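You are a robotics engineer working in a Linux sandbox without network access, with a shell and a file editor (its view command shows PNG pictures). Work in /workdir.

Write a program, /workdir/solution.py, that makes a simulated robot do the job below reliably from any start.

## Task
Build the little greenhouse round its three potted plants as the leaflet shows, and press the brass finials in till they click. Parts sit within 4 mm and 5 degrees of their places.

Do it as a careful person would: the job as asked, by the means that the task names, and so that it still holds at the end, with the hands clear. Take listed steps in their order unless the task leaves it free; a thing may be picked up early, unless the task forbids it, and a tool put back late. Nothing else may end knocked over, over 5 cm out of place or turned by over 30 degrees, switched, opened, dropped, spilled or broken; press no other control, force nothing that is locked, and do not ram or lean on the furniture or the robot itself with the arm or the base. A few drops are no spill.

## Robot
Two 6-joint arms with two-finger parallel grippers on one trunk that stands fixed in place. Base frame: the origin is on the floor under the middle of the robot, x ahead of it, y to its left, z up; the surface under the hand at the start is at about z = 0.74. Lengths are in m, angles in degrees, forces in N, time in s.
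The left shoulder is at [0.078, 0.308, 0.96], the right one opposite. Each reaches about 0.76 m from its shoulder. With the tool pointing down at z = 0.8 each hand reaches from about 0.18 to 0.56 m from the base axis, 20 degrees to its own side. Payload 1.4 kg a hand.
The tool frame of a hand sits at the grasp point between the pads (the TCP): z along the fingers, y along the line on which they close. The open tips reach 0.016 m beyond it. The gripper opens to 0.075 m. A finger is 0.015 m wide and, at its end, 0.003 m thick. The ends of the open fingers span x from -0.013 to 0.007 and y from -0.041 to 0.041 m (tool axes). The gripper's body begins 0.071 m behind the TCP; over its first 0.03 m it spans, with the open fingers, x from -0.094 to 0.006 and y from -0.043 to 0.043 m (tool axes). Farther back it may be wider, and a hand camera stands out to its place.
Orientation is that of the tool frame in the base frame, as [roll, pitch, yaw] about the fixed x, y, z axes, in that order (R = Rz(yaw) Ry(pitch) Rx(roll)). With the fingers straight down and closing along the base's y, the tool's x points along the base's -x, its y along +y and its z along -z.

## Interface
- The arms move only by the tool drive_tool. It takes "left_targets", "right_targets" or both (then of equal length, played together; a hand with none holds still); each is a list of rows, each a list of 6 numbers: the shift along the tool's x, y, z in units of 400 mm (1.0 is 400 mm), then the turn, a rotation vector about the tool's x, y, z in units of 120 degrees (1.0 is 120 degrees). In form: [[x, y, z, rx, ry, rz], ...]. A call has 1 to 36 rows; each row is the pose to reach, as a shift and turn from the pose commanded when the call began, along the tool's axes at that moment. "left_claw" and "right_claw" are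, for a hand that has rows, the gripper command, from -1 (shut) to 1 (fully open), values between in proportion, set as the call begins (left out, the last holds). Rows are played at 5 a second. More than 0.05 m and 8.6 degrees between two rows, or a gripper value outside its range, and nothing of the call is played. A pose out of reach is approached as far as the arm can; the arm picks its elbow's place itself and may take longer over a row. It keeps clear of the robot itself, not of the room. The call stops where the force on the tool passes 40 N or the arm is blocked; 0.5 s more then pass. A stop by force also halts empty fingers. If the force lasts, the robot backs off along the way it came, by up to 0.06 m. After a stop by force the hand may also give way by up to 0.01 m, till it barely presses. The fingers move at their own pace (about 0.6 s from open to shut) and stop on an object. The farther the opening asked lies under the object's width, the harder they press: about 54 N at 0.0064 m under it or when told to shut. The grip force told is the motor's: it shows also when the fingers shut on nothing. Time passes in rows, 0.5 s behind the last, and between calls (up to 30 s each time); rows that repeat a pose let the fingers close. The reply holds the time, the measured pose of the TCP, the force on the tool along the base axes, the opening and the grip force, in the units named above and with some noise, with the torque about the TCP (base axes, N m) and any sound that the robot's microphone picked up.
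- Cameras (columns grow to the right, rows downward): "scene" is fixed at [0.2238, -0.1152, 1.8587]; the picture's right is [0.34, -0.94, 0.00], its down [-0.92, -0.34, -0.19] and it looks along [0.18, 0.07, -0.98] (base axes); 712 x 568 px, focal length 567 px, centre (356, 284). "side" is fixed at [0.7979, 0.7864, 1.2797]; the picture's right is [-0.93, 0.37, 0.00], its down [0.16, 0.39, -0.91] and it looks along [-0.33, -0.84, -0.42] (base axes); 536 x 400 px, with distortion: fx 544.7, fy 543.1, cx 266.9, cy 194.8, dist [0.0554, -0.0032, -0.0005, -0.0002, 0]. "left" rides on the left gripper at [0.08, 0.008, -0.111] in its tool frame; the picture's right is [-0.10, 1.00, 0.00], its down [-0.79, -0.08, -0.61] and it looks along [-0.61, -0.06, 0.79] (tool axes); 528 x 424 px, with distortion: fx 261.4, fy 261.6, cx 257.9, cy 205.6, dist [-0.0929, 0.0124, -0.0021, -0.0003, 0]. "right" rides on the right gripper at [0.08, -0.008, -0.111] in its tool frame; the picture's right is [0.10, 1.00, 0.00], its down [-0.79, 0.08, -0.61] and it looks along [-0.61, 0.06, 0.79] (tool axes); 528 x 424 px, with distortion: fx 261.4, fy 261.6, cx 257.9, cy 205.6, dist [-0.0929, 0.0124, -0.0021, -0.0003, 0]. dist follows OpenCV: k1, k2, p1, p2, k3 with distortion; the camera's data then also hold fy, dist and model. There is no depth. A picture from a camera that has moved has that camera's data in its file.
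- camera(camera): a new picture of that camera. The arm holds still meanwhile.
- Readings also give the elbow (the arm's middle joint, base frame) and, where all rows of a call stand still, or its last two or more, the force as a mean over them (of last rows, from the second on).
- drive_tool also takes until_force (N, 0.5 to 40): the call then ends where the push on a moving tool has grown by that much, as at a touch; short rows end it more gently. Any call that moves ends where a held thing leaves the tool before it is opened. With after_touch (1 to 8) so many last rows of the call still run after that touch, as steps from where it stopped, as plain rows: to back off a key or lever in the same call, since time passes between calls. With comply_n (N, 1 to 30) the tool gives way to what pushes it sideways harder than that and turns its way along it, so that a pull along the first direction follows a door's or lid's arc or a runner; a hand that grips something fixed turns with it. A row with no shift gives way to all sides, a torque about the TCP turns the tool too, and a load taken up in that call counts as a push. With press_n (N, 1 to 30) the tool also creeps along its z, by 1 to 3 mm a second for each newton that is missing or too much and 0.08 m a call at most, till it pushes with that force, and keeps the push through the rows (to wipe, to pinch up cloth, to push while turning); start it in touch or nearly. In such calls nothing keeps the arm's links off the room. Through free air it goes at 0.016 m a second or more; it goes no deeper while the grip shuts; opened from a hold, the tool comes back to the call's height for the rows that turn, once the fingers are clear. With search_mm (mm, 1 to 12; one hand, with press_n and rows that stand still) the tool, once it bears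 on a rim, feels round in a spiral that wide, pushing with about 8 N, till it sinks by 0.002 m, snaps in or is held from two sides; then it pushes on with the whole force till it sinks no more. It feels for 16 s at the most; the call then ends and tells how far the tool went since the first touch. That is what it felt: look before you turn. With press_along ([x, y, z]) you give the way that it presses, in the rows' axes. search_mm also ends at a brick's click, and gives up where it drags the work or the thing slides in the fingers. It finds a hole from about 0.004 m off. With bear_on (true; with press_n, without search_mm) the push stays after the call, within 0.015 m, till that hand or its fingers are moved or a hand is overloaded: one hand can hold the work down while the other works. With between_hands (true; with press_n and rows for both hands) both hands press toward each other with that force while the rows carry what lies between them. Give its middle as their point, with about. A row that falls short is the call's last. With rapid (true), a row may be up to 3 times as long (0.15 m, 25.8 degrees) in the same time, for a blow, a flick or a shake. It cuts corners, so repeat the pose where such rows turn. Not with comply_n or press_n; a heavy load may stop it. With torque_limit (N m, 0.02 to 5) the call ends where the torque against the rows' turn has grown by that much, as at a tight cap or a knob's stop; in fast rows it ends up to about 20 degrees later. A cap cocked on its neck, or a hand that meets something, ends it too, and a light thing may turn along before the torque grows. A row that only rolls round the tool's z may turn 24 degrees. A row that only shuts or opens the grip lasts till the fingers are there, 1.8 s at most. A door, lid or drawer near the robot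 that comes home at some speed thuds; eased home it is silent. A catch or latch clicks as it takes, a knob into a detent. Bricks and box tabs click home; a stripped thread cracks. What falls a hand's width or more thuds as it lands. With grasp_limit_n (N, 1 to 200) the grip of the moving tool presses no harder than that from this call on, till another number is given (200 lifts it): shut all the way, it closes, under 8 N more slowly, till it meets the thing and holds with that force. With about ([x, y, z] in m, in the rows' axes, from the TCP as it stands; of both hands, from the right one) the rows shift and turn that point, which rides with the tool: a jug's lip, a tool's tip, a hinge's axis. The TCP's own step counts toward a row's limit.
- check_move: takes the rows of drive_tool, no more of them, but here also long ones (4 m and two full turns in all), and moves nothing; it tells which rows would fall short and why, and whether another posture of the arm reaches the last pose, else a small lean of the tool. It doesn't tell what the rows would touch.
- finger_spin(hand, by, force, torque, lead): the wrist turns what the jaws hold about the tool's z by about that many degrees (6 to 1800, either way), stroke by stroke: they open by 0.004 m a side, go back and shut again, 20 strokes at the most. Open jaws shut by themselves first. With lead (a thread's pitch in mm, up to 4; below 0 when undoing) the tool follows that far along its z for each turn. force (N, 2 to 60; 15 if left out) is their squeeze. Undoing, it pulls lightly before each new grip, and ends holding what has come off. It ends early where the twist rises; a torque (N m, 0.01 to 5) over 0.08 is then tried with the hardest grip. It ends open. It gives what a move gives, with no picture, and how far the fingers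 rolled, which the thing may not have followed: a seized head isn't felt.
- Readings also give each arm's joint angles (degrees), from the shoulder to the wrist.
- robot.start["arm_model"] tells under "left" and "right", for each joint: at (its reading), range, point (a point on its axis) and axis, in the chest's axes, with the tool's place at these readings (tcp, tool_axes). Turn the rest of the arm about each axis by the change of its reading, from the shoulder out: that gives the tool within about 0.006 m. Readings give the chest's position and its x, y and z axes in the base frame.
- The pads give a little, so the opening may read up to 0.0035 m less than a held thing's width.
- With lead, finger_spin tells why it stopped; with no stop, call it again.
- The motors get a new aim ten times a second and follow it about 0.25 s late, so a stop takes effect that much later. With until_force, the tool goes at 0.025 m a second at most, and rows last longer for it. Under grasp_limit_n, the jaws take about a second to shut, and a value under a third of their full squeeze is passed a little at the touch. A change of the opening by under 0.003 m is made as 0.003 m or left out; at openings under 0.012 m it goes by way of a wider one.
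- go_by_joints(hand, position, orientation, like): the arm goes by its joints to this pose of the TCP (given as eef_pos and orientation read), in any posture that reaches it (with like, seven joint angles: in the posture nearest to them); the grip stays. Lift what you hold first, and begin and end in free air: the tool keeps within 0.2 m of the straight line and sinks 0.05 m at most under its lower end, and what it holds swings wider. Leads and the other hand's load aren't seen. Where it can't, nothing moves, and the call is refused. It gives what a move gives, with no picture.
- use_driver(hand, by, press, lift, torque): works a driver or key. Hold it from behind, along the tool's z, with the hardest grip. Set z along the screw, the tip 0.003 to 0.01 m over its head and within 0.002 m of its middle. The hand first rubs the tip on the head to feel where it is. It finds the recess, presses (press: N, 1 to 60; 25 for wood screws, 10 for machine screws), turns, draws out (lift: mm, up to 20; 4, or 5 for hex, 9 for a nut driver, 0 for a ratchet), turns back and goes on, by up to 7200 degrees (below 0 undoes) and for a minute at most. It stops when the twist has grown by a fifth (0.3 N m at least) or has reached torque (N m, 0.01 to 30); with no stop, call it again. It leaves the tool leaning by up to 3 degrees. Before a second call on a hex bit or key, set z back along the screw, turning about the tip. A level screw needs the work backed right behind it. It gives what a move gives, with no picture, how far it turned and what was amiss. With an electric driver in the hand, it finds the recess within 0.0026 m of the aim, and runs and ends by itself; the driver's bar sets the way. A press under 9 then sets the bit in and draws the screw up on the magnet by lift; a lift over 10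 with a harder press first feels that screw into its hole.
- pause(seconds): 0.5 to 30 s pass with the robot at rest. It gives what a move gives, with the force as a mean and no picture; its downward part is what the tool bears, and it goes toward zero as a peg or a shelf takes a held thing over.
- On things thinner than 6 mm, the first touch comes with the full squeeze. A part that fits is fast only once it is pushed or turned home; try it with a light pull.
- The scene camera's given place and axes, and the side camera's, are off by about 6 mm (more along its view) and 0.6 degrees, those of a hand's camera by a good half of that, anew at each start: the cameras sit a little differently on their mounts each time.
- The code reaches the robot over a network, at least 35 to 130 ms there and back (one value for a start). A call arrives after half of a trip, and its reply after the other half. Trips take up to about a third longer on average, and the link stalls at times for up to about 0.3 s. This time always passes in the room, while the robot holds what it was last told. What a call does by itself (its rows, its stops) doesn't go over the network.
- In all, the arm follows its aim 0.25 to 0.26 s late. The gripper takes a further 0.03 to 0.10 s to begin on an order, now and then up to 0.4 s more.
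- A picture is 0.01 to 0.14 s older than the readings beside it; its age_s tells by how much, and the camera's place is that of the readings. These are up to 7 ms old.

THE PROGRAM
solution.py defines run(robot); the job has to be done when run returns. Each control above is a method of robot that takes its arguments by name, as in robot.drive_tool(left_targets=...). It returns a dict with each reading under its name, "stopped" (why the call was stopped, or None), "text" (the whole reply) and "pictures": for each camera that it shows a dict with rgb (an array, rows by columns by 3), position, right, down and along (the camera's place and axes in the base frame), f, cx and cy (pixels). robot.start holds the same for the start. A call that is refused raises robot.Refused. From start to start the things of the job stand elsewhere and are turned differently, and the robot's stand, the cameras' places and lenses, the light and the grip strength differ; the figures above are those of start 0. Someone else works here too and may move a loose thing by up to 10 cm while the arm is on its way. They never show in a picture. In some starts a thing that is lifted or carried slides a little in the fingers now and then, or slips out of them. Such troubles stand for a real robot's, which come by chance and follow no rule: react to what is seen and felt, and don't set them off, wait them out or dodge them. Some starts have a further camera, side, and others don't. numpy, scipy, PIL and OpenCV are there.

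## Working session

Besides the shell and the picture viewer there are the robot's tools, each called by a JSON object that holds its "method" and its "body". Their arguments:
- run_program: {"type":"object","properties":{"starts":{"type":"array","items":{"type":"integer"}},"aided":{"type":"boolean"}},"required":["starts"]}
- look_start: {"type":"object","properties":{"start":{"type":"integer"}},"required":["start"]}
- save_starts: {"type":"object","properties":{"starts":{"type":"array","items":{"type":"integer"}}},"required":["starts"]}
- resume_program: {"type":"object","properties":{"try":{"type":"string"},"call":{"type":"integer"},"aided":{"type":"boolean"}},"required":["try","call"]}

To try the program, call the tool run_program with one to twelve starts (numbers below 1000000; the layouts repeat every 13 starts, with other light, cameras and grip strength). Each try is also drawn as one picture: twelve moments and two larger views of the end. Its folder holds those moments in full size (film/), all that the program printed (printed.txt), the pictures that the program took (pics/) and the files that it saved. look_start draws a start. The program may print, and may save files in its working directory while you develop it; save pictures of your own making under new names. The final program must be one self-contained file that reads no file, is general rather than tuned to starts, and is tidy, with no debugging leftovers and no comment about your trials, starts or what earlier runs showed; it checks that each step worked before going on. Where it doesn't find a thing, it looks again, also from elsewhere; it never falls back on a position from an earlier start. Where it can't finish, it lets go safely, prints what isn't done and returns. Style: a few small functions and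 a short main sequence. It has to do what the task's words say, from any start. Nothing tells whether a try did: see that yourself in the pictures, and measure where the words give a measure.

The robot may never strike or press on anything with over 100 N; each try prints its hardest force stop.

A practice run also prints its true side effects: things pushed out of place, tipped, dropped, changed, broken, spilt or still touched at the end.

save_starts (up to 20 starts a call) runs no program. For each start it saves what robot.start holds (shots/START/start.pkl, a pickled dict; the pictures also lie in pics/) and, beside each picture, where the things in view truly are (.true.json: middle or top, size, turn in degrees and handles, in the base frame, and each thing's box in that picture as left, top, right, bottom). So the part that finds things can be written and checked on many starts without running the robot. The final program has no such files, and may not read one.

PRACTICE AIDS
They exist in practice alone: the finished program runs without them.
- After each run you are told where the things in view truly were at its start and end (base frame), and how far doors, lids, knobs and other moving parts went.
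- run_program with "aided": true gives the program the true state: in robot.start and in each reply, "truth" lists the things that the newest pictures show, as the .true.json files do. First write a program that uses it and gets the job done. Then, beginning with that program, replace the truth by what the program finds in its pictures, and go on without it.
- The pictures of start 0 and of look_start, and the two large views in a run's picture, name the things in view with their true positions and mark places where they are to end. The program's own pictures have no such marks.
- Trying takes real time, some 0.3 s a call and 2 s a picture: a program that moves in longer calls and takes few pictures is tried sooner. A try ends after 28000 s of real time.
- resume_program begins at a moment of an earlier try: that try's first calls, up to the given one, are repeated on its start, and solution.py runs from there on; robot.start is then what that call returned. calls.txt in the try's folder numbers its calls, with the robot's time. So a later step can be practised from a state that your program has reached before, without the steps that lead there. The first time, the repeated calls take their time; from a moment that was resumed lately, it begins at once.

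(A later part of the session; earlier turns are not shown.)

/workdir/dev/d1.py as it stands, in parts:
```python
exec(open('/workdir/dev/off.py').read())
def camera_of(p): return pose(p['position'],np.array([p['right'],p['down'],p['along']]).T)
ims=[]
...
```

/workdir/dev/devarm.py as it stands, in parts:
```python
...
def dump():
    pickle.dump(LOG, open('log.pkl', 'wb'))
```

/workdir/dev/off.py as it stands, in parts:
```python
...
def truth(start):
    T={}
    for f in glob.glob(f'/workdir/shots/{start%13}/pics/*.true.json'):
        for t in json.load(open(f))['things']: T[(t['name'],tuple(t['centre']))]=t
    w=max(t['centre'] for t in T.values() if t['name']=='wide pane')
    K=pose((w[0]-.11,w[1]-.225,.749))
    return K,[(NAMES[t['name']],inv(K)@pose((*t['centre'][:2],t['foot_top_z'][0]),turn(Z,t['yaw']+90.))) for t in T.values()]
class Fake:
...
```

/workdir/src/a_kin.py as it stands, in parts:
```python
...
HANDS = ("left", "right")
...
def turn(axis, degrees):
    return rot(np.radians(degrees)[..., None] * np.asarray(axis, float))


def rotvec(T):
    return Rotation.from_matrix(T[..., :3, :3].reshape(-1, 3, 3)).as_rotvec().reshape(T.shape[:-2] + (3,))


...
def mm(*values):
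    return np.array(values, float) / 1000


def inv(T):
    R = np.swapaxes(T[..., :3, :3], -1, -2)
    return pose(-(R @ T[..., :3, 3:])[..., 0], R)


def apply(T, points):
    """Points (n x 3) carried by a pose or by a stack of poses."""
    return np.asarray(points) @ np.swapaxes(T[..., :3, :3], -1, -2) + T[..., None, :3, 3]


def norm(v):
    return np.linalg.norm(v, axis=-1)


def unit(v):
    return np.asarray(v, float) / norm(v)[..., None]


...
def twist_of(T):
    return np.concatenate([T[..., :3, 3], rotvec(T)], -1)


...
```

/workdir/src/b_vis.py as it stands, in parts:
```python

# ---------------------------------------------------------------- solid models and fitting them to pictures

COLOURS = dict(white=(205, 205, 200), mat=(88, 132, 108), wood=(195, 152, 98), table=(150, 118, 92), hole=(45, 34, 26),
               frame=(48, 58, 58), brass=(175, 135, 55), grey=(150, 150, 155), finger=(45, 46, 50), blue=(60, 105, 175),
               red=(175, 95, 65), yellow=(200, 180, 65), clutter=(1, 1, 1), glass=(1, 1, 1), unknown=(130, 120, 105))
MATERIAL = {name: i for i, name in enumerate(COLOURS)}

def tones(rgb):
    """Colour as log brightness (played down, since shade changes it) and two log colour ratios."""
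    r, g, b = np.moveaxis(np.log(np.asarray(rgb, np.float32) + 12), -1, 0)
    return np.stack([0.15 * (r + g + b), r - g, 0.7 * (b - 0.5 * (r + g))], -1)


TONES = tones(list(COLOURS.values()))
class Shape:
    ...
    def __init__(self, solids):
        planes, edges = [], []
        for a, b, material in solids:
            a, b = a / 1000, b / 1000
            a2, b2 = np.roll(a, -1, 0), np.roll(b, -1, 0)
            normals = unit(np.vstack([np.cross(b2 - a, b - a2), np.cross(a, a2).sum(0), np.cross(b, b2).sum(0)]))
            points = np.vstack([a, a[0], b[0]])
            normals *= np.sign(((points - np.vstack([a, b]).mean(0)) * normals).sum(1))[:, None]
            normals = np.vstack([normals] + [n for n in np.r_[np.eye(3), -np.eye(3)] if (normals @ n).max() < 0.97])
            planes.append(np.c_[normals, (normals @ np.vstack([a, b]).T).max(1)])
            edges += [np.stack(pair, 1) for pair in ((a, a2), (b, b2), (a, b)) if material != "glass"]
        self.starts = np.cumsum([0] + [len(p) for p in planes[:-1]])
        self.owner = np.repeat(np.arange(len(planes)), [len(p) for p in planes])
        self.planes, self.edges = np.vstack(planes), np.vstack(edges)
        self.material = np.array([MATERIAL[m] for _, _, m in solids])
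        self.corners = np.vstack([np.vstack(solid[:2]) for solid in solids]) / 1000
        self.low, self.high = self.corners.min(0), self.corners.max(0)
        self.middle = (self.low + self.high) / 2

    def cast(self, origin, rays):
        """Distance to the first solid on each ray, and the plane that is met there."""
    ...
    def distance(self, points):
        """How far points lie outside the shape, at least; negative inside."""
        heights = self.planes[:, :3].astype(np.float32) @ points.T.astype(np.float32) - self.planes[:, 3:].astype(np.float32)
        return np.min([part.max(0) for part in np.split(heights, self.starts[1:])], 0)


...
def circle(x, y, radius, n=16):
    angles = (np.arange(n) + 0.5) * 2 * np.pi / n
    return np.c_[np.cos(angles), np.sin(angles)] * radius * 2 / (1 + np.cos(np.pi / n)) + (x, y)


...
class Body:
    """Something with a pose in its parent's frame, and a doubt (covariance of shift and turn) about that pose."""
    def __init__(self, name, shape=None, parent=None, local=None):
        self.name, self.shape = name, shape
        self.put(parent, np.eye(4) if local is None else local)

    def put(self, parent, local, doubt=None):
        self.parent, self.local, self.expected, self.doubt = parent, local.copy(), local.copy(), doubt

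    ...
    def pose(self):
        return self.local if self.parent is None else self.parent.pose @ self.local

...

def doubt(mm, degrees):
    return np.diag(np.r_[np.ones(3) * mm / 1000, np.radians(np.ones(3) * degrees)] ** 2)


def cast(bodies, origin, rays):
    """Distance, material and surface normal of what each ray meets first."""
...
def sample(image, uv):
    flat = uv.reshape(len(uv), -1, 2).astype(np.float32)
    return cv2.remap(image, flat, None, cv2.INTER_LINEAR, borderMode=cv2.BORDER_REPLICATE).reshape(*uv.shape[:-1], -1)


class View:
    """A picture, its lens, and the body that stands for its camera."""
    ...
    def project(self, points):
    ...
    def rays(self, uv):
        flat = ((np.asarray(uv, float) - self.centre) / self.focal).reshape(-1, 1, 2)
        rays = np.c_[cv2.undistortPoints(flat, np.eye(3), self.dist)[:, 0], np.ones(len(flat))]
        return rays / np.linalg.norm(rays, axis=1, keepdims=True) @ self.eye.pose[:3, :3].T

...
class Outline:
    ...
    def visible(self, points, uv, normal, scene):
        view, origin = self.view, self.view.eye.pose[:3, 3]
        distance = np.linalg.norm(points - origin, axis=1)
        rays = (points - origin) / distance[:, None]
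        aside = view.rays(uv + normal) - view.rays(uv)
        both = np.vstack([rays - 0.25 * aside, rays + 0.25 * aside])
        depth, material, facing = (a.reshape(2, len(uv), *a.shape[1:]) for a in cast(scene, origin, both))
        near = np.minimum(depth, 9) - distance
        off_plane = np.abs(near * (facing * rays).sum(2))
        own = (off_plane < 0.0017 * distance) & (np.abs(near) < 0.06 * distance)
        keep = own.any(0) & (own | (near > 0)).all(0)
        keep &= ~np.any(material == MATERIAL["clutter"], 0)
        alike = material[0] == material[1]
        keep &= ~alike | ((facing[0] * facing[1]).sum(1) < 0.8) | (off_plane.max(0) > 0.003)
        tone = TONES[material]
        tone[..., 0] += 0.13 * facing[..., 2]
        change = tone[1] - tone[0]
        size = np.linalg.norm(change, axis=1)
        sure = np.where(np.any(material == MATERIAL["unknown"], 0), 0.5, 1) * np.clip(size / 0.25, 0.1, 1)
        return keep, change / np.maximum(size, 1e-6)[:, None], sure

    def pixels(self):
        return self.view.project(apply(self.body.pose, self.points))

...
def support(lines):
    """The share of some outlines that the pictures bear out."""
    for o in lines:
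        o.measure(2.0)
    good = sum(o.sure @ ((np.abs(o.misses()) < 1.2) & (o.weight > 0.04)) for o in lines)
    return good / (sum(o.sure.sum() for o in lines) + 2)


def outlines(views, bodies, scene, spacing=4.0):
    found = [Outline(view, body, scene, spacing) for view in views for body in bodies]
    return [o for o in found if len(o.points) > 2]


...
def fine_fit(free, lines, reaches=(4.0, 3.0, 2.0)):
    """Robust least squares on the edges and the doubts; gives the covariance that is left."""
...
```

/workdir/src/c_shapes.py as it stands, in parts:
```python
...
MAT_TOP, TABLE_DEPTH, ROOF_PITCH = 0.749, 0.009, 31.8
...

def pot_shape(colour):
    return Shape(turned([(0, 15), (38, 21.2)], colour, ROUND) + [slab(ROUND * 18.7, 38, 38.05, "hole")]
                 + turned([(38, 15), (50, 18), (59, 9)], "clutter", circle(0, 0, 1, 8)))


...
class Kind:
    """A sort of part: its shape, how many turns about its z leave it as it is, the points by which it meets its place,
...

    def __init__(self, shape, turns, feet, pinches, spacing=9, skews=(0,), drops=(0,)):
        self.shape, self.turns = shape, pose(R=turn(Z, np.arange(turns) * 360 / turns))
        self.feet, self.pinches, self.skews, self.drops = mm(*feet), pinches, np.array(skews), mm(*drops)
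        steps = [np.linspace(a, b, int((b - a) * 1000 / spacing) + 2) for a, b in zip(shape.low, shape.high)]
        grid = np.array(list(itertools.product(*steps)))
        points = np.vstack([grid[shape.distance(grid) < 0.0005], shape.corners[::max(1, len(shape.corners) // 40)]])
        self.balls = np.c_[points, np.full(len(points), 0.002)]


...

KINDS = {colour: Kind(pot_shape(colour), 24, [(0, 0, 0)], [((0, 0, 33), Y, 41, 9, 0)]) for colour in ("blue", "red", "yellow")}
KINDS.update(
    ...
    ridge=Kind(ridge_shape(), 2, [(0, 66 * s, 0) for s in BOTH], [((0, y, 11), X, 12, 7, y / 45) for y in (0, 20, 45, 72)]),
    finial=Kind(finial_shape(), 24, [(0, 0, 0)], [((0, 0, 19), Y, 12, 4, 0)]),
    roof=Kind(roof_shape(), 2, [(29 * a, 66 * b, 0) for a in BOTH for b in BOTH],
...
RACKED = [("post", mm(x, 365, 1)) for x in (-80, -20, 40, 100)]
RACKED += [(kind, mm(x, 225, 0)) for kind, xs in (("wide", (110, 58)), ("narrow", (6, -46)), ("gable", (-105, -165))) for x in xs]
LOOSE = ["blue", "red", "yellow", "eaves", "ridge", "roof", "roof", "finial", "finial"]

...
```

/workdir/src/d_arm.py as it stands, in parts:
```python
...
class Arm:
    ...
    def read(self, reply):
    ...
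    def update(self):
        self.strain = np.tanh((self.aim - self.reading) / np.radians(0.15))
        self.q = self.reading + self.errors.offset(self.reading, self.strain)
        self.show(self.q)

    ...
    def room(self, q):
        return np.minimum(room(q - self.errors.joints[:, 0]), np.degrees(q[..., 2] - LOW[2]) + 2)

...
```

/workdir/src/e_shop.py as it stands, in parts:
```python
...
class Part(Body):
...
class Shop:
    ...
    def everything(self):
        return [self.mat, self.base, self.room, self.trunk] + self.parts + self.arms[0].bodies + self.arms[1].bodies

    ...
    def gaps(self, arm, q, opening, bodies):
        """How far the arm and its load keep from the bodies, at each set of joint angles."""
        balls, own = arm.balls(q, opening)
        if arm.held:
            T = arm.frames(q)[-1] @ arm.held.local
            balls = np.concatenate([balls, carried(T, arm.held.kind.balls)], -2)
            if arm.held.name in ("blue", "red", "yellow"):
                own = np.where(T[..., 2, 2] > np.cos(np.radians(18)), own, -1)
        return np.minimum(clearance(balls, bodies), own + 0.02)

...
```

View /workdir/v/a.png

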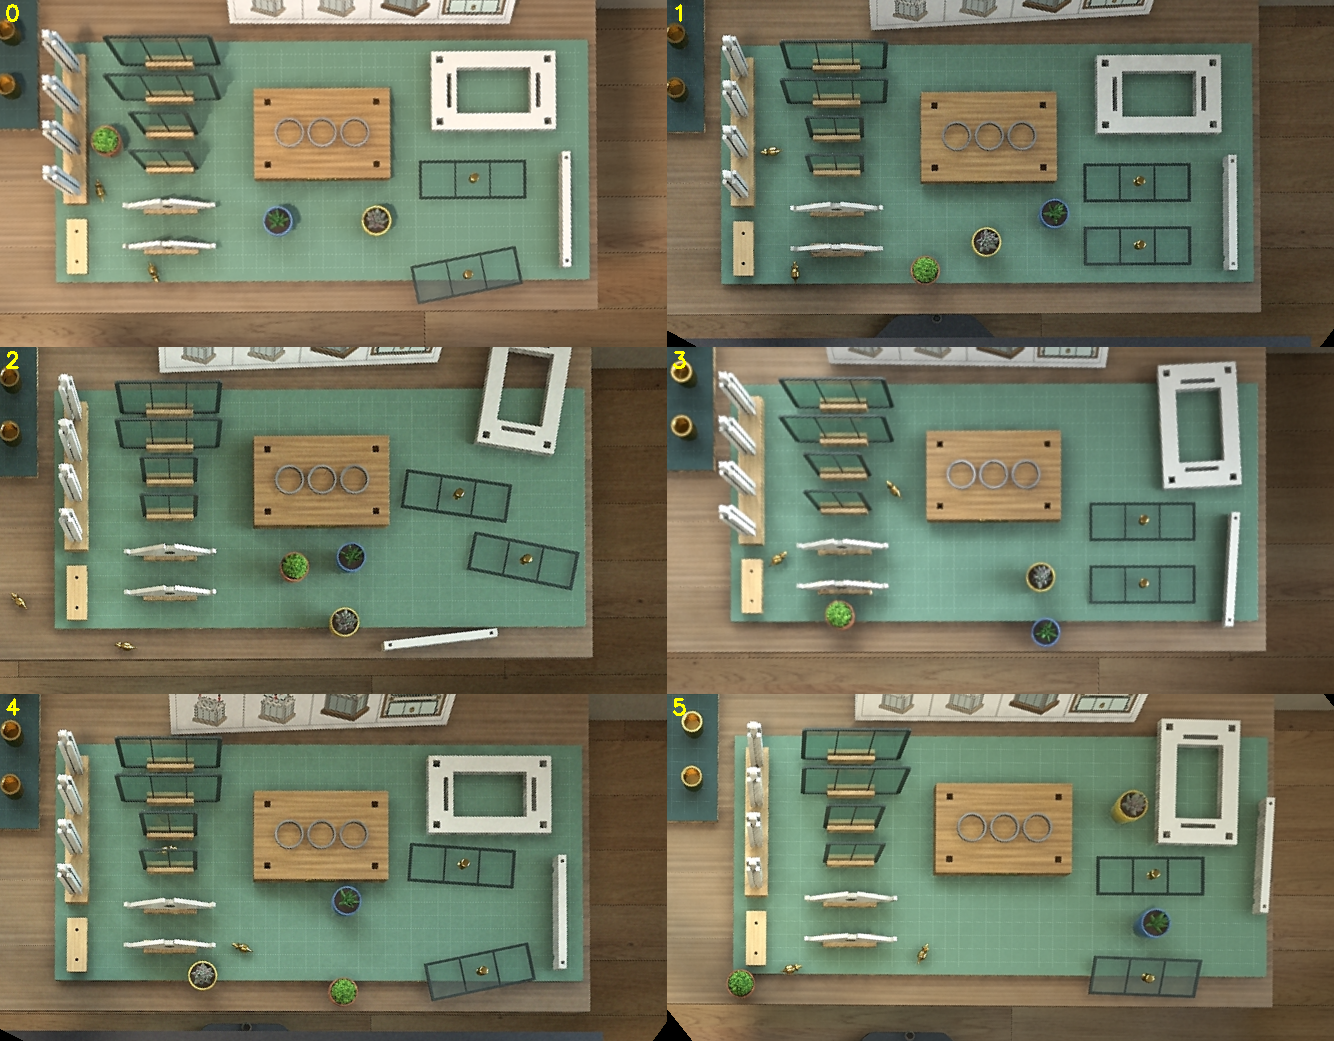

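View /workdir/v/b.png

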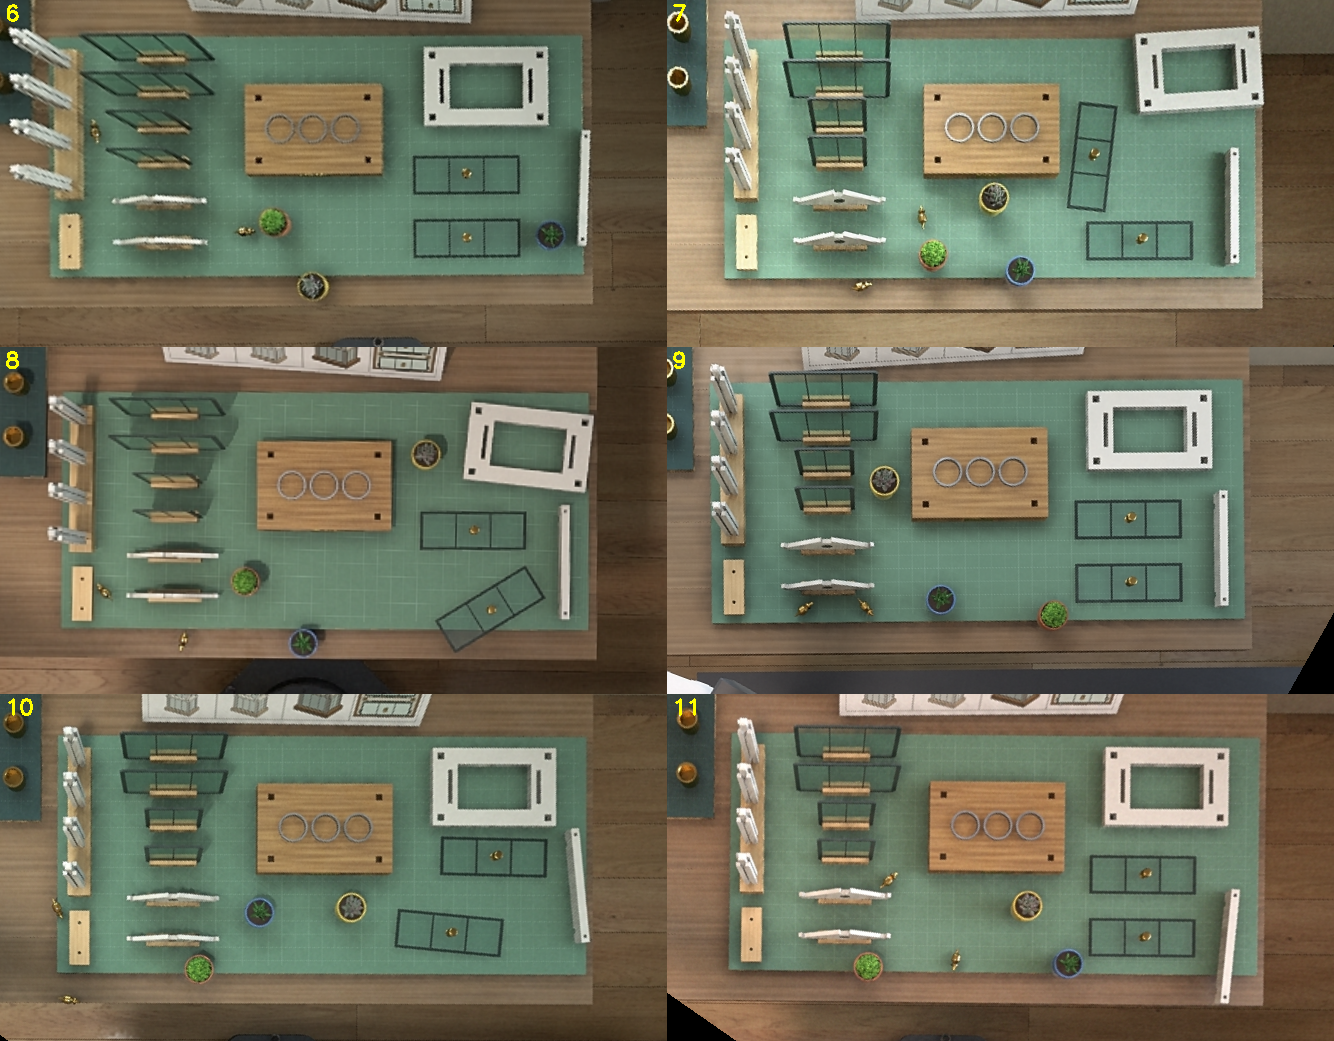

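```bash
cd /workdir && python - <<'EOF'
exec(open('/workdir/dev/off.py').read())
for s in range(0,13,3):
    st=Fake(s).start
    for h in HANDS:
        p=st['pictures'][h];T=pose(st[h+'_eef_pos'],Rotation.from_euler('xyz',st[h+'_orientation'],degrees=True).as_matrix())
        M=inv(T)@pose(p['position'],np.array([p['right'],p['down'],p['along']]).T);print(s,h,M[:3,3]*1000,np.degrees(rotvec(M)),p['f'],p['cx'],p['cy'])
EOF
cat > src/g_find.py <<'EOF'


# ---------------------------------------------------------------- finding the kit and its loose parts

def camera_pose(picture):
    return pose(picture["position"], np.array([picture["right"], picture["down"], picture["along"]]).T)


def level_grid(low, high, height, grain):
    x, y = np.meshgrid(*(np.arange(a, b + grain / 2, grain) for a, b in zip(low, high)), indexing="ij")
    return np.stack([x, y, np.full(x.shape, height)], -1)


def from_above(bodies, reach, grain):
    """The height and material of some bodies, seen from straight above on a square grid."""
    half = np.ceil(reach / grain) * grain
    grid = level_grid((-half, -half), (half, half), 0.0, grain)
    depth, material, _ = cast(bodies, 20 * Z, unit(grid.reshape(-1, 3) - 20 * Z))
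    return 20 - depth.reshape(grid.shape[:2]), material.reshape(grid.shape[:2])


def scene_view(shop):
    return View(shop.robot.camera(camera="scene")["pictures"]["scene"], shop.overhead)


def find_kit(shop, picture):
    """Place the mat, and the scene camera with it. False if the picture does not bear it out."""
    shop.overhead = Body("scene camera")
    shop.overhead.put(None, camera_pose(picture), doubt((6, 6, 10), 0.6))
    view, grid = View(picture, shop.overhead), level_grid((-0.1, -0.9), (1.2, 0.9), MAT_TOP, 0.004)
    tone = sample(view.tones, view.project(grid))
    green = np.clip((-0.12 - tone[..., 1]) / 0.1, 0, 1).astype(np.float32)
    found = []
    for yaw in range(-12, 13, 3):
        shop.mat.put(None, pose(R=turn(Z, yaw)))
        material = from_above([shop.mat, shop.base], 0.48, 0.004)[1]
        mat = (material == MATERIAL["mat"]).astype(np.float32)
        score = cv2.filter2D(green, -1, 2 * mat - cv2.dilate(mat, np.ones((35, 35))), borderType=cv2.BORDER_CONSTANT)
        found.append((score.max(), yaw, grid.reshape(-1, 3)[score.argmax()]))
    _, yaw, middle = max(found, key=lambda f: f[0])
    shop.mat.put(None, pose(middle, turn(Z, yaw)), doubt((15, 15, 0.3), (0.02, 0.02, 3)))
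    shop.parts = [Part(name, shop.mat, pose(place), doubt(0.8, 0.8)) for name, place in RACKED]
    for reaches in ((6.0, 4.0), (3.0, 2.0)):
        lines = outlines([view], [shop.mat, shop.base] + shop.parts, shop.everything())
        fine_fit([shop.mat, shop.overhead], lines, reaches)
    return support([o for o in lines if o.body is shop.base]) > 0.4


def lying(shape, x, y, R):
    """The pose of a part that lies in this attitude with its middle over a point, and the doubt about it."""
    corners = (shape.corners - shape.middle) @ R.T + (x, y, 0)
    under = corners[corners[:, 2] < corners[:, 2].min() + 0.002]
    inside = [(mm(180, 400) - np.abs(p[..., :2] - mm(-35, 0))).min(-1) for p in (np.array([x, y]), under)]
    height, unsure = (0, 0.5) if inside[0] > 0.003 else (-TABLE_DEPTH, 0.5) if inside[1].max() < -0.003 else (-TABLE_DEPTH / 2, 4)
    axes = np.kron(np.eye(2), R.T)
    spread = doubt((3, 3, unsure), (2 * unsure, 2 * unsure, np.degrees(0.005 / norm(shape.high - shape.low))))
    return pose((x, y, height - corners[:, 2].min()), R) @ pose(-shape.middle), axes @ spread @ axes.T


def evidence(shop, view, grid):
    """For each material, how much more the picture looks like it than like the bare mat or table, from 0 to 1."""
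    origin, points = view.eye.pose[:3, 3], apply(shop.mat.pose, grid)
    uv = view.project(points)
    behind = cast(shop.everything(), origin, unit(points.reshape(-1, 3) - origin))[1].reshape(grid.shape[:2])
    shown = view.inside(uv) & (apply(inv(view.eye.pose), points)[..., 2] > 0)
    tone = sample(view.tones, uv)
    grounds = [shown & (behind == MATERIAL[name]) for name in ("mat", "table")]
    colours = [np.median(tone[g], 0) if g.sum() > 200 else TONES[MATERIAL[name]] for g, name in zip(grounds, ("mat", "table"))]
    near = [cv2.dilate(g.astype(np.uint8), np.ones((5, 5))) > 0 for g in grounds]
    bare = np.min([np.where(n, norm(tone - colour), 9) for n, colour in zip(near, colours)], 0)
    free = cv2.erode((shown & (grounds[0] | grounds[1] | (behind == MATERIAL["unknown"]))).astype(np.uint8), np.ones((3, 3)))
    free = free * (near[0] | near[1] | (behind == MATERIAL["unknown"]))
    bare = np.where(near[0] | near[1], bare, norm(tone - colours[1]))
    cast_of_light = colours[0] - TONES[MATERIAL["mat"]]
    unlike = [0.25 if name == "clutter" else norm(tone - cast_of_light - TONES[i]) for name, i in MATERIAL.items()]
    return [(free * bare / (bare + u + 0.03)).astype(np.float32) for u in unlike]


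def candidates(shop, view, name, R, count):
    """The places where a part in this attitude looks most likely from above, as (score, x, y, attitude)."""
    kind, grain = KINDS[name], 0.002
    reach = norm(kind.shape.high - kind.shape.middle) + 0.008
    model = Body(name, kind.shape, None, lying(kind.shape, 0, 0, R)[0])
    height, material = from_above([model], reach, grain)
    solid = np.isfinite(height) & (material != MATERIAL["clutter"])
    grid = level_grid(mm(-300, -460), mm(260, 560), np.median(height[solid]), grain)
    likely, yaws = evidence(shop, view, grid), np.arange(0, 360, np.degrees(0.004 / reach))
    yaws = yaws[yaws < 360 / len(kind.turns)] if R[2, 2] > 0.99 else yaws
    scores, resting = [], model.local
    for yaw in yaws:
        model.put(None, pose(R=turn(Z, yaw)) @ resting)
        height, material = from_above([model], reach, grain)
        there = np.isfinite(height)
        ring = (cv2.dilate(there.astype(np.uint8), np.ones((7, 7))) > cv2.dilate(there.astype(np.uint8), np.ones((3, 3))))
        shares = {m: np.sqrt(np.sum(material == m)) for m in np.unique(material[there])}
        scores.append(sum(cv2.filter2D(likely[m], -1, share * ((material == m) / share ** 2 - ring / ring.sum()), borderType=cv2.BORDER_CONSTANT)
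                          for m, share in shares.items()) / sum(shares.values()))
    best, yaw, found = np.max(scores, 0), yaws[np.argmax(scores, 0)], []
    best[shop.room.shape.distance(grid.reshape(-1, 3) * (1, 1, 0)).reshape(best.shape) < 0] = 0
    for _ in range(count):
        i = np.unravel_index(best.argmax(), best.shape)
        found.append((best[i], *grid[i][:2], turn(Z, yaw[i]) @ R))
        best[norm(grid - grid[i]) < 0.015] = 0
    return found


def search(shop, view, name):
    """Look for a part that lies about, and add it to the known ones. None if nothing in the view looks like it."""
    found = []
    for R in KINDS[name].rests:
        for score, x, y, attitude in candidates(shop, view, name, R, 3):
            part = Part(name, shop.mat, *lying(KINDS[name].shape, x, y, attitude))
            lines = outlines([view], [part], shop.everything() + [part], 2)
            if lines:
                fine_fit([part], lines, (2.5, 2.0))
                found.append((score * (0.4 + support(lines)), score, part))
    shop.found = found
    merit, _, part = max(found, key=lambda f: f[0], default=(0, 0, None))
    if merit < 0.12:
        return None
    part.put(shop.mat, part.local, part.doubt)
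    shop.parts.append(part)
    return part
EOF
python - <<'EOF'
s=open('/workdir/src/c_shapes.py').read()
s=s.replace("""    def __init__(self, shape, turns, feet, pinches, spacing=9, skews=(0,), drops=(0,)):
        self.shape, self.turns = shape,""","""    def __init__(self, shape, turns, feet, pinches, spacing=9, skews=(0,), drops=(0,), rests=(np.eye(3),)):
        self.rests = rests
        self.shape, self.turns = shape,""")
s=s.replace("""[((0, 0, 19), Y, 12, 4, 0)]),""","""[((0, 0, 19), Y, 12, 4, 0)], rests=[turn(Y, 90)]),""")
s=s.replace('''LOOSE = ["blue", "red", "yellow", "eaves", "ridge", "roof", "roof", "finial", "finial"]''','''LOOSE = ["eaves", "ridge", "roof", "roof", "blue", "yellow", "red", "finial", "finial"]''')
open('/workdir/src/c_shapes.py','w').write(s)
s=open('/workdir/src/b_vis.py').read()
s=s.replace("np.ones(3) * mm / 1000, np.radians(np.ones(3) * degrees)]","np.ones(3) * millimetres / 1000, np.radians(np.ones(3) * degrees)]").replace("def doubt(mm, degrees)","def doubt(millimetres, degrees)")
open('/workdir/src/b_vis.py','w').write(s)
EOF
cat >> dev/off.py <<'EOF'
def overlay(view,bodies,scene,s=2):
    im=cv2.resize(np.clip(view.rgb[...,::-1],0,255).astype(np.uint8),None,fx=s,fy=s,interpolation=cv2.INTER_CUBIC)
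    for o in outlines([view],bodies,scene,3/s*1.5):
        for u in o.pixels(): cv2.circle(im,tuple(((u+.5)*s*16-8).astype(int)),8,(255,0,255),-1,cv2.LINE_AA,4)
    return im
def parked(start):
    L=pickle.load(open(f'/workdir/runs/009_start{start}/log.pkl','rb'));shop=Shop(Fake(start))
    for a in shop.arms: a.reading=a.aim=L[a.hand,0.075][2];a.update()
    return shop,L
EOF
cat > dev/d2.py <<'EOF'
exec(open('/workdir/dev/off.py').read())
for s in map(int,sys.argv[1:]):
    shop,L=parked(s);t0=time.time();K,TL=truth(s)
    ok=find_kit(shop,L['scene']);print(s,ok,twist_of(inv(K)@shop.mat.pose)*[1000,1000,1000,57,57,57],f'{time.time()-t0:.1f}s')
    v=View(L['scene'],shop.overhead);txt=''
    for n in LOOSE:
        p=search(shop,v,n);f=sorted(shop.found,key=lambda f:-f[0])
        c=apply(p.local,p.shape.middle)[0] if p else np.zeros(3)
        e=min([norm(T[:2,3]-c[:2]) for m,T in TL if m==n]+[9])*1000
        txt+=f" {n}:{f[0][0]:.2f}/{f[1][0]:.2f}"+(f"[{e:.0f}]" if e<30 else f"({c[0]*1000:.0f},{c[1]*1000:.0f})")
    print(txt,f'{time.time()-t0:.1f}s')
    cv2.imwrite(f'v/d{s}.png',overlay(v,shop.parts+[shop.mat,shop.base],shop.everything()))
    pickle.dump([(p.name,p.local) for p in shop.parts],open(f'dev/found{s}.pkl','wb'))
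EOF
python dev/d2.py 0 1 2 3 4 5 > /tmp/a.txt & python dev/d2.py 6 7 8 9 10 11 > /tmp/b.txt; wait; cat /tmp/a.txt /tmp/b.txt
```

```text
0 left [  81.55    8.11 -110.92] [-28.41 -31.35  91.8 ] 261.4 257.9 205.6
0 right [  79.66   -5.89 -110.82] [-30.49 -27.72  81.22] 261.4 257.9 205.6
3 left [  80.98    8.35 -110.98] [-28.32 -31.36  91.8 ] 261.4 257.9 205.6
3 right [  79.61   -6.9  -110.83] [-30.41 -27.7   81.14] 261.4 257.9 205.6
6 left [  81.23    7.19 -110.51] [-28.46 -31.26  91.77] 261.4 257.9 205.6
6 right [  79.77   -6.41 -108.37] [-30.53 -27.56  81.15] 261.4 257.9 205.6
9 left [  81.05    7.63 -110.83] [-28.45 -31.33  91.66] 261.4 257.9 205.6
9 right [  81.13   -6.88 -111.01] [-30.56 -27.65  81.06] 261.4 257.9 205.6
12 left [  79.15    8.22 -110.86] [-28.41 -31.35  91.73] 261.4 257.9 205.6
12 right [  79.96   -9.38 -110.83] [-30.58 -27.69  81.06] 261.4 257.9 205.6
0 True [-0.55 -1.84  0.01  0.    0.    0.33] 1.4s
 eaves:0.52/0.19[0] ridge:0.49/0.33[1] roof:0.41/0.37[0] roof:0.37/0.15(-208,-215) blue:0.33/0.27[0] yellow:0.45/0.29[0] red:0.31/0.10[1] finial:0.45/0.42(-80,331) finial:0.42/0.07(-200,252) 33.5s
1 True [ 0.51  4.13  0.   -0.    0.    0.15] 1.5s
 eaves:0.53/0.20[0] ridge:0.52/0.34[1] roof:0.46/0.45[1] roof:0.45/0.18(-160,-225) blue:0.41/0.30[0] yellow:0.52/0.29[0] red:0.44/0.14[1] finial:0.52/0.43(-198,288) finial:0.43/0.10(-17,322) 33.0s
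2 True [-0.53  7.49 -0.   -0.    0.    0.05] 0.8s
 eaves:0.26/0.12[0] ridge:0.57/0.43[0] roof:0.47/0.44[0] roof:0.44/0.18(-116,-306) blue:0.39/0.23[1] yellow:0.33/0.28[1] red:0.39/0.08[0] finial:0.30/0.28(-242,293) finial:0.28/0.09(-174,453) 27.9s
3 True [ 6.2  -0.98 -0.01 -0.   -0.   -0.09] 1.4s
 eaves:0.34/0.20[0] ridge:0.45/0.43[11] roof:0.40/0.38[0] roof:0.38/0.15(-160,-225) blue:0.39/0.30[1] yellow:0.50/0.10[1] red:0.22/0.10[1] finial:0.55/0.46(-122,326) finial:0.46/0.13(-18,151) 31.8s
4 True [ 0.65  2.59 -0.   -0.    0.   -0.24] 1.3s
 eaves:0.52/0.20[0] ridge:0.53/0.36[0] roof:0.49/0.36[0] roof:0.36/0.09(-201,-243) blue:0.30/0.21[0] yellow:0.21/0.10(-235,-29) red:0.11/0.09(0,0) finial:0.49/0.16(-167,116) finial:0.18/0.16(-199,162) 35.5s
5 True [-1.72 -9.45 -0.   -0.    0.   -0.52] 1.5s
 eaves:0.35/0.23[1] ridge:0.36/0.26[1] roof:0.44/0.26[1] roof:0.26/0.09(-217,-219) blue:0.34/0.14[0] yellow:0.27/0.16[0] red:0.16/0.08[13] finial:0.49/0.40(-185,116) finial:0.40/0.16(-208,312) 33.2s
6 True [4.24 2.83 0.   0.   0.   0.37] 1.3s
 eaves:0.56/0.25[0] ridge:0.53/0.43[2] roof:0.42/0.41[0] roof:0.41/0.14(-160,-225) blue:0.27/0.24[0] yellow:0.32/0.19(-140,52) red:0.23/0.22(32,420) finial:0.38/0.38(2,327) finial:0.38/0.10(-150,102) 33.4s
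7 True [ 0.58 -1.48  0.   -0.    0.    0.1 ] 1.6s
 eaves:0.40/0.21[0] ridge:0.56/0.40[0] roof:0.43/0.40[0] roof:0.40/0.15(-160,-225) blue:0.26/0.19(-197,89) yellow:0.37/0.11[1] red:0.11/0.09(0,0) finial:0.52/0.17(-125,102) finial:0.17/0.10(-230,200) 33.3s
8 True [-0.09  3.34 -0.01 -0.    0.   -0.26] 1.9s
 eaves:0.56/0.22[1] ridge:0.46/0.31[1] roof:0.42/0.41(-184,-251) roof:0.41/0.15[1] blue:0.25/0.13(-145,111) yellow:0.35/0.13[0] red:0.17/0.13(-225,17) finial:0.39/0.09(-159,330) finial:0.09/0.08(0,0) 28.9s
9 True [ 7.55 11.5   0.01  0.    0.    0.56] 1.6s
 eaves:0.58/0.22[0] ridge:0.52/0.35[0] roof:0.48/0.48[1] roof:0.48/0.19(-160,-225) blue:0.41/0.16[0] yellow:0.36/0.21[0] red:0.31/0.11[1] finial:0.45/0.44(-195,169) finial:0.44/0.07(-197,262) 31.5s
10 True [ 0.26 -2.66 -0.   -0.    0.   -0.24] 1.6s
 eaves:0.49/0.19[1] ridge:0.51/0.35[1] roof:0.43/0.43[1] roof:0.43/0.17(-153,-193) blue:0.44/0.25[0] yellow:0.46/0.28[0] red:0.37/0.08[0] finial:0.33/0.22(-119,399) finial:0.22/0.08(-256,381) 34.9s
11 True [-0.02 -6.69 -0.01 -0.    0.   -0.72] 1.4s
 eaves:0.50/0.21[0] ridge:0.46/0.32[0] roof:0.45/0.43(-160,-225) roof:0.43/0.17[0] blue:0.37/0.25[0] yellow:0.46/0.21[0] red:0.30/0.12[0] finial:0.55/0.45(-79,160) finial:0.45/0.09(-197,57) 33.0s
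```

```bash
cd /workdir && cat > dev/d3.py <<'EOF'
exec(open('/workdir/dev/off.py').read())
R={}
for s in range(12):
    shop,L=parked(s);K,TL=truth(s);find_kit(shop,L['scene']);v=View(L['scene'],shop.overhead)
    g=level_grid(mm(-200,-150),mm(-80,150),0,.004);m=np.median(sample(v.rgb,v.project(apply(shop.mat.pose,g))).reshape(-1,3),0)
    R.setdefault('mat',[]).append(m)
    for n,T in TL:
        if n in('red','blue','yellow'):
            for k,rs,z in(('rim',(19.5,20.5),38),('top',(3,7,10,13),45)):
                P=np.vstack([np.c_[circle(0,0,r),np.full(16,z)] for r in rs])/1000
                c=sample(v.rgb,v.project(apply(shop.mat.pose@T,P))[None])[0];R.setdefault(n+k,[]).append((np.exp(np.log(c+12).mean(0)))*(np.array(COLOURS['mat'])+12)/(m+12)-12)
for k,a in R.items(): print(k,np.median(a,0),np.std(tones(a),0))
EOF
python dev/d3.py
```

```text
mat [109.   136.56 115.2 ] [0.04 0.03 0.02]
bluerim [ 77.81 111.49 124.26] [0.04 0.05 0.03]
bluetop [43.45 68.02 40.07] [0.03 0.02 0.01]
redrim [ 96.76 102.65  69.72] [0.04 0.05 0.02]
redtop [ 72.   126.01  49.09] [0.03 0.02 0.01]
yellowrim [137.93 154.74 102.14] [0.06 0.02 0.02]
yellowtop [76.67 88.52 75.76] [0.04 0.02 0.02]
```

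```bash
cd /workdir && cat > dev/d3.py <<'EOF'
exec(open('/workdir/dev/off.py').read())
R={}
for s in range(12):
    shop,L=parked(s);K,TL=truth(s);find_kit(shop,L['scene']);v=View(L['scene'],shop.overhead)
    shop.parts=[Part(n,shop.mat,T,doubt(1,1)) for n,T in pickle.load(open(f'dev/found{s}.pkl','rb')) if n not in('red','blue','yellow')]+[Part(n,shop.mat,T,doubt(1,1)) for n,T in TL if n in('red','blue','yellow')]
    uv=np.stack(np.meshgrid(np.arange(712),np.arange(568)),-1).reshape(-1,2)
    m=cast(shop.everything(),v.eye.pose[:3,3],v.rays(uv))[1];c=v.rgb.reshape(-1,3)
    for n,i in MATERIAL.items():
        if (m==i).sum()>5:R.setdefault(n,[]).append(np.median(c[m==i],0))
    for n,T in TL:
        if n in('red','blue','yellow'):
            P=np.vstack([np.c_[circle(0,0,r),np.full(16,45)] for r in (3,7,10,13)])/1000
            c=sample(v.rgb,v.project(apply(shop.mat.pose@T,P))[None])[0];R.setdefault(n+'top',[]).append(np.median(c,0))
for k,a in R.items(): print(k,np.median(a,0),np.std(tones(a),0),COLOURS.get(k))
EOF
python dev/d3.py
```

```text
white [201.65 203.83 188.33] [0.03 0.03 0.02] (205, 205, 200)
mat [ 97.55 125.95 106.01] [0.04 0.03 0.02] (88, 132, 108)
wood [162.86 130.12  88.74] [0.03 0.03 0.02] (195, 152, 98)
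table [124.44 104.77  80.92] [0.05 0.03 0.03] (150, 118, 92)
hole [83.77 80.53 67.49] [0.05 0.04 0.04] (45, 34, 26)
frame [55.29 70.57 58.8 ] [0.04 0.05 0.03] (48, 58, 58)
brass [109.52  97.89  60.31] [0.03 0.04 0.04] (175, 135, 55)
grey [139.66 123.44 103.63] [0.04 0.04 0.03] (150, 150, 155)
finger [88.97 85.58 85.  ] [0.13 0.09 0.12] (45, 46, 50)
blue [ 94.06 109.11 126.95] [0.07 0.08 0.03] (60, 105, 175)
red [120.74 104.87  75.25] [0.04 0.07 0.02] (175, 95, 65)
yellow [163.92 156.13  99.43] [0.06 0.04 0.06] (200, 180, 65)
clutter [104.68  89.44  77.24] [0.05 0.06 0.05] (1, 1, 1)
unknown [93.58 78.74 58.89] [0.06 0.05 0.05] (130, 120, 105)
bluetop [55.61 78.77 46.59] [0.04 0.05 0.02] None
redtop [ 86.12 134.06  56.67] [0.06 0.03 0.02] None
yellowtop [ 98.71 100.52  90.35] [0.04 0.04 0.03] None
```

```bash
cd /workdir && python - <<'EOF'
s=open('/workdir/src/b_vis.py').read()
a=s.index('COLOURS = dict(');b=s.index('def tones')
s=s[:a]+'''COLOURS = dict(white=(205, 205, 196), mat=(94, 128, 107), wood=(178, 140, 92), table=(135, 110, 85), hole=(45, 38, 30),
               frame=(48, 60, 56), brass=(150, 120, 55), grey=(150, 148, 148), finger=(45, 46, 50), blue=(68, 102, 155),
               red=(155, 97, 67), yellow=(188, 172, 78), glass=(1, 1, 1), unknown=(130, 120, 105),
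               clutter=(1, 1, 1), aloe=(52, 76, 44), moss=(82, 132, 54), houseleek=(95, 99, 88))
MATERIAL = {name: i for i, name in enumerate(COLOURS)}  # from clutter on, things whose outlines are of no use


'''+s[b:]
s=s.replace('keep &= ~np.any(material == MATERIAL["clutter"], 0)','keep &= np.all(material < MATERIAL["clutter"], 0)')
s=s.replace('''if material != "glass"]''','''if material != "glass"]''')
open('/workdir/src/b_vis.py','w').write(s)
s=open('/workdir/src/c_shapes.py').read()
s=s.replace('def pot_shape(colour):','def pot_shape(colour, plant):').replace('''(59, 9)], "clutter", circle''','''(59, 9)], plant, circle''')
s=s.replace('''KINDS = {colour: Kind(pot_shape(colour), 24, [(0, 0, 0)], [((0, 0, 33), Y, 41, 9, 0)]) for colour in ("blue", "red", "yellow")}''',
'''POTS = {"blue": "aloe", "red": "moss", "yellow": "houseleek"}
KINDS = {colour: Kind(pot_shape(colour, plant), 24, [(0, 0, 0)], [((0, 0, 33), Y, 41, 9, 0)]) for colour, plant in POTS.items()}''')
s=s.replace('"blue", "yellow", "red", "finial"','"red", "blue", "yellow", "finial"')
open('/workdir/src/c_shapes.py','w').write(s)
s=open('/workdir/src/e_shop.py').read()
s=s.replace('in ("blue", "red", "yellow")','in POTS')
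open('/workdir/src/e_shop.py','w').write(s)
s=open('/workdir/src/g_find.py').read()
a=s.index('def evidence');b=s.index('def search')
s=s[:a]+'''def evidence(shop, view, grid, materials):
    """For some materials, how much more the picture looks like them than like the bare mat or table, from 0 to 1."""
    origin, points = view.eye.pose[:3, 3], apply(shop.mat.pose, grid)
    uv = view.project(points)
    coarse = points[::2, ::2]
    behind = cast(shop.everything(), origin, unit(coarse.reshape(-1, 3) - origin))[1].reshape(coarse.shape[:2])
    behind = np.kron(behind, np.ones((2, 2), int))[:len(grid), :grid.shape[1]]
    behind[~view.inside(uv) | (apply(inv(view.eye.pose), points)[..., 2] < 0)] = MATERIAL["clutter"]
    tone = sample(view.tones, uv)
    mat, table = behind == MATERIAL["mat"], np.isin(behind, (MATERIAL["table"], MATERIAL["unknown"]))
    usual = [np.median(tone[ground], 0) if ground.sum() > 200 else TONES[MATERIAL[name]]
             for ground, name in ((mat, "mat"), (behind == MATERIAL["table"], "table"))]
    near = [cv2.dilate(ground.astype(np.uint8), np.ones((5, 5))) > 0 for ground in (mat, table)]
    bare = np.min([np.where(n, norm(tone - colour), 9) for n, colour in zip(near, usual)], 0)
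    free = cv2.erode((mat | table).astype(np.uint8), np.ones((2, 2)))
    tone = tone - usual[0] + TONES[MATERIAL["mat"]]
    return {m: (free * bare / (bare + norm(tone - TONES[m]) + 0.03)).astype(np.float32) for m in materials}


def candidates(shop, view, name, R, count):
    """The places where a part in this attitude looks most likely from above, as (score, x, y, attitude)."""
    kind, grain = KINDS[name], 0.002
    reach = norm(kind.shape.high - kind.shape.middle) + 0.008
    height, material = from_above([Body(name, kind.shape, None, lying(kind.shape, 0, 0, R)[0])], reach, grain / 2)
    there = np.isfinite(height).astype(np.uint8)
    ring = cv2.dilate(there, np.ones((13, 13))) - cv2.dilate(there, np.ones((5, 5)))
    sizes = {m: np.sqrt(np.sum(material == m)) for m in np.unique(material[there > 0])}
    stencils = {m: 4 * ((material == m) / size ** 2 - ring / ring.sum()) * size / sum(sizes.values()) for m, size in sizes.items()}
    grid = level_grid(mm(-300, -460), mm(260, 560), np.median(height[there > 0]) - 0.008 * (name in POTS), grain)
    likely = evidence(shop, view, grid, sizes)
    yaws = np.arange(0, 360 / len(kind.turns) if R[2, 2] > 0.99 else 360, np.degrees(0.004 / reach))
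    scores = np.zeros((len(yaws),) + grid.shape[:2], np.float32)
    for (i, yaw), m in itertools.product(enumerate(yaws), sizes):
        spin = cv2.getRotationMatrix2D((len(there) // 2,) * 2, yaw, 1)
        stencil = cv2.warpAffine(cv2.GaussianBlur(stencils[m], (3, 3), 0), spin, there.shape)[::2, ::2]
        scores[i] += cv2.filter2D(likely[m], -1, stencil, borderType=cv2.BORDER_CONSTANT)
    best, yaw, found = scores.max(0), yaws[scores.argmax(0)], []
    best[shop.room.shape.distance(grid.reshape(-1, 3) * (1, 1, 0)).reshape(best.shape) < 0] = 0
    for _ in range(count):
        i = np.unravel_index(best.argmax(), best.shape)
        found.append((best[i], *grid[i][:2], turn(Z, yaw[i]) @ R))
        best[norm(grid - grid[i]) < 0.015] = 0
    return found


'''+s[b:]
s=s.replace("candidates(shop, view, name, R, 3)","candidates(shop, view, name, R, 4)")
open('/workdir/src/g_find.py','w').write(s)
EOF
export OMP_NUM_THREADS=1; python dev/d2.py 0 1 2 3 4 5 > /tmp/a.txt & python dev/d2.py 6 7 8 9 10 11 > /tmp/b.txt; wait; cat /tmp/a.txt /tmp/b.txt | grep -v True
```

```text
 eaves:0.62/0.23[0] ridge:0.60/0.42[1] roof:0.50/0.33[0] roof:0.33/0.14(-208,-215) red:0.47/0.35[1] blue:0.41/0.23[0] yellow:0.58/0.17[0] finial:0.51/0.48(-80,331) finial:0.48/0.17(-200,252) 7.6s
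 eaves:0.63/0.24[0] ridge:0.61/0.40[1] roof:0.53/0.52[1] roof:0.52/0.21(-160,-225) red:0.59/0.45[1] blue:0.48/0.29[0] yellow:0.66/0.14[0] finial:0.54/0.45(-198,289) finial:0.45/0.24(-17,323) 7.4s
 eaves:0.34/0.15[1] ridge:0.64/0.48[0] roof:0.53/0.51[0] roof:0.51/0.21(-116,-306) red:0.53/0.27[0] blue:0.43/0.17[1] yellow:0.48/0.11[1] finial:0.39/0.35(-175,452) finial:0.35/0.18(-243,294) 7.6s
 eaves:0.43/0.24[0] ridge:0.62/0.44[0] roof:0.46/0.44[0] roof:0.45/0.18(-160,-225) red:0.43/0.33(-155,-70) blue:0.49/0.12[1] yellow:0.10/0.09(0,0) finial:0.60/0.58(-122,326) finial:0.58/0.18(-18,150) 7.1s
 eaves:0.63/0.24[0] ridge:0.61/0.42[0] roof:0.55/0.38[0] roof:0.38/0.15(-201,-243) red:0.44/0.21[1] blue:0.32/0.10[0] yellow:0.37/0.10[0] finial:0.57/0.12(-166,116) finial:0.25/0.12(51,-99) 7.4s
 eaves:0.45/0.28[1] ridge:0.46/0.33[1] roof:0.51/0.25[0] roof:0.25/0.11(-217,-219) red:0.20/0.14[5] blue:0.43/0.09[0] yellow:0.34/0.17[0] finial:0.56/0.38(-185,116) finial:0.38/0.16(-208,312) 8.1s
 eaves:0.68/0.29[0] ridge:0.61/0.51[2] roof:0.49/0.49[0] roof:0.49/0.17(-160,-225) red:0.49/0.20[2] blue:0.34/0.14[0] yellow:0.34/0.13[1] finial:0.49/0.46(2,326) finial:0.46/0.18(-150,106) 7.5s
 eaves:0.50/0.24[0] ridge:0.68/0.48[0] roof:0.48/0.47[0] roof:0.48/0.18(-160,-225) red:0.55/0.31[1] blue:0.33/0.16[1] yellow:0.42/0.10[1] finial:0.61/0.17(-126,103) finial:0.17/0.10(-232,199) 7.6s
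 eaves:0.65/0.25[1] ridge:0.56/0.37[1] roof:0.50/0.45[1] roof:0.45/0.21(-184,-251) red:0.48/0.29[1] blue:0.33/0.13[1] yellow:0.45/0.15[1] finial:0.42/0.17(-159,331) finial:0.17/0.15(55,-101) 7.4s
 eaves:0.68/0.25[0] ridge:0.62/0.42[0] roof:0.56/0.55(-160,-225) roof:0.56/0.24[1] red:0.51/0.28[1] blue:0.47/0.15[0] yellow:0.44/0.10[0] finial:0.52/0.50(-195,169) finial:0.50/0.25(-197,262) 7.5s
 eaves:0.60/0.24[1] ridge:0.62/0.42[1] roof:0.51/0.51[1] roof:0.51/0.20(-153,-192) red:0.53/0.39[0] blue:0.51/0.22[0] yellow:0.59/0.07[0] finial:0.39/0.27(-119,399) finial:0.27/0.26(51,-99) 7.3s
 eaves:0.60/0.25[0] ridge:0.56/0.39[0] roof:0.52/0.50(-160,-225) roof:0.50/0.20[0] red:0.52/0.37[0] blue:0.48/0.22[0] yellow:0.56/0.08[0] finial:0.61/0.50(-78,159) finial:0.50/0.26(-197,57) 8.2s
```

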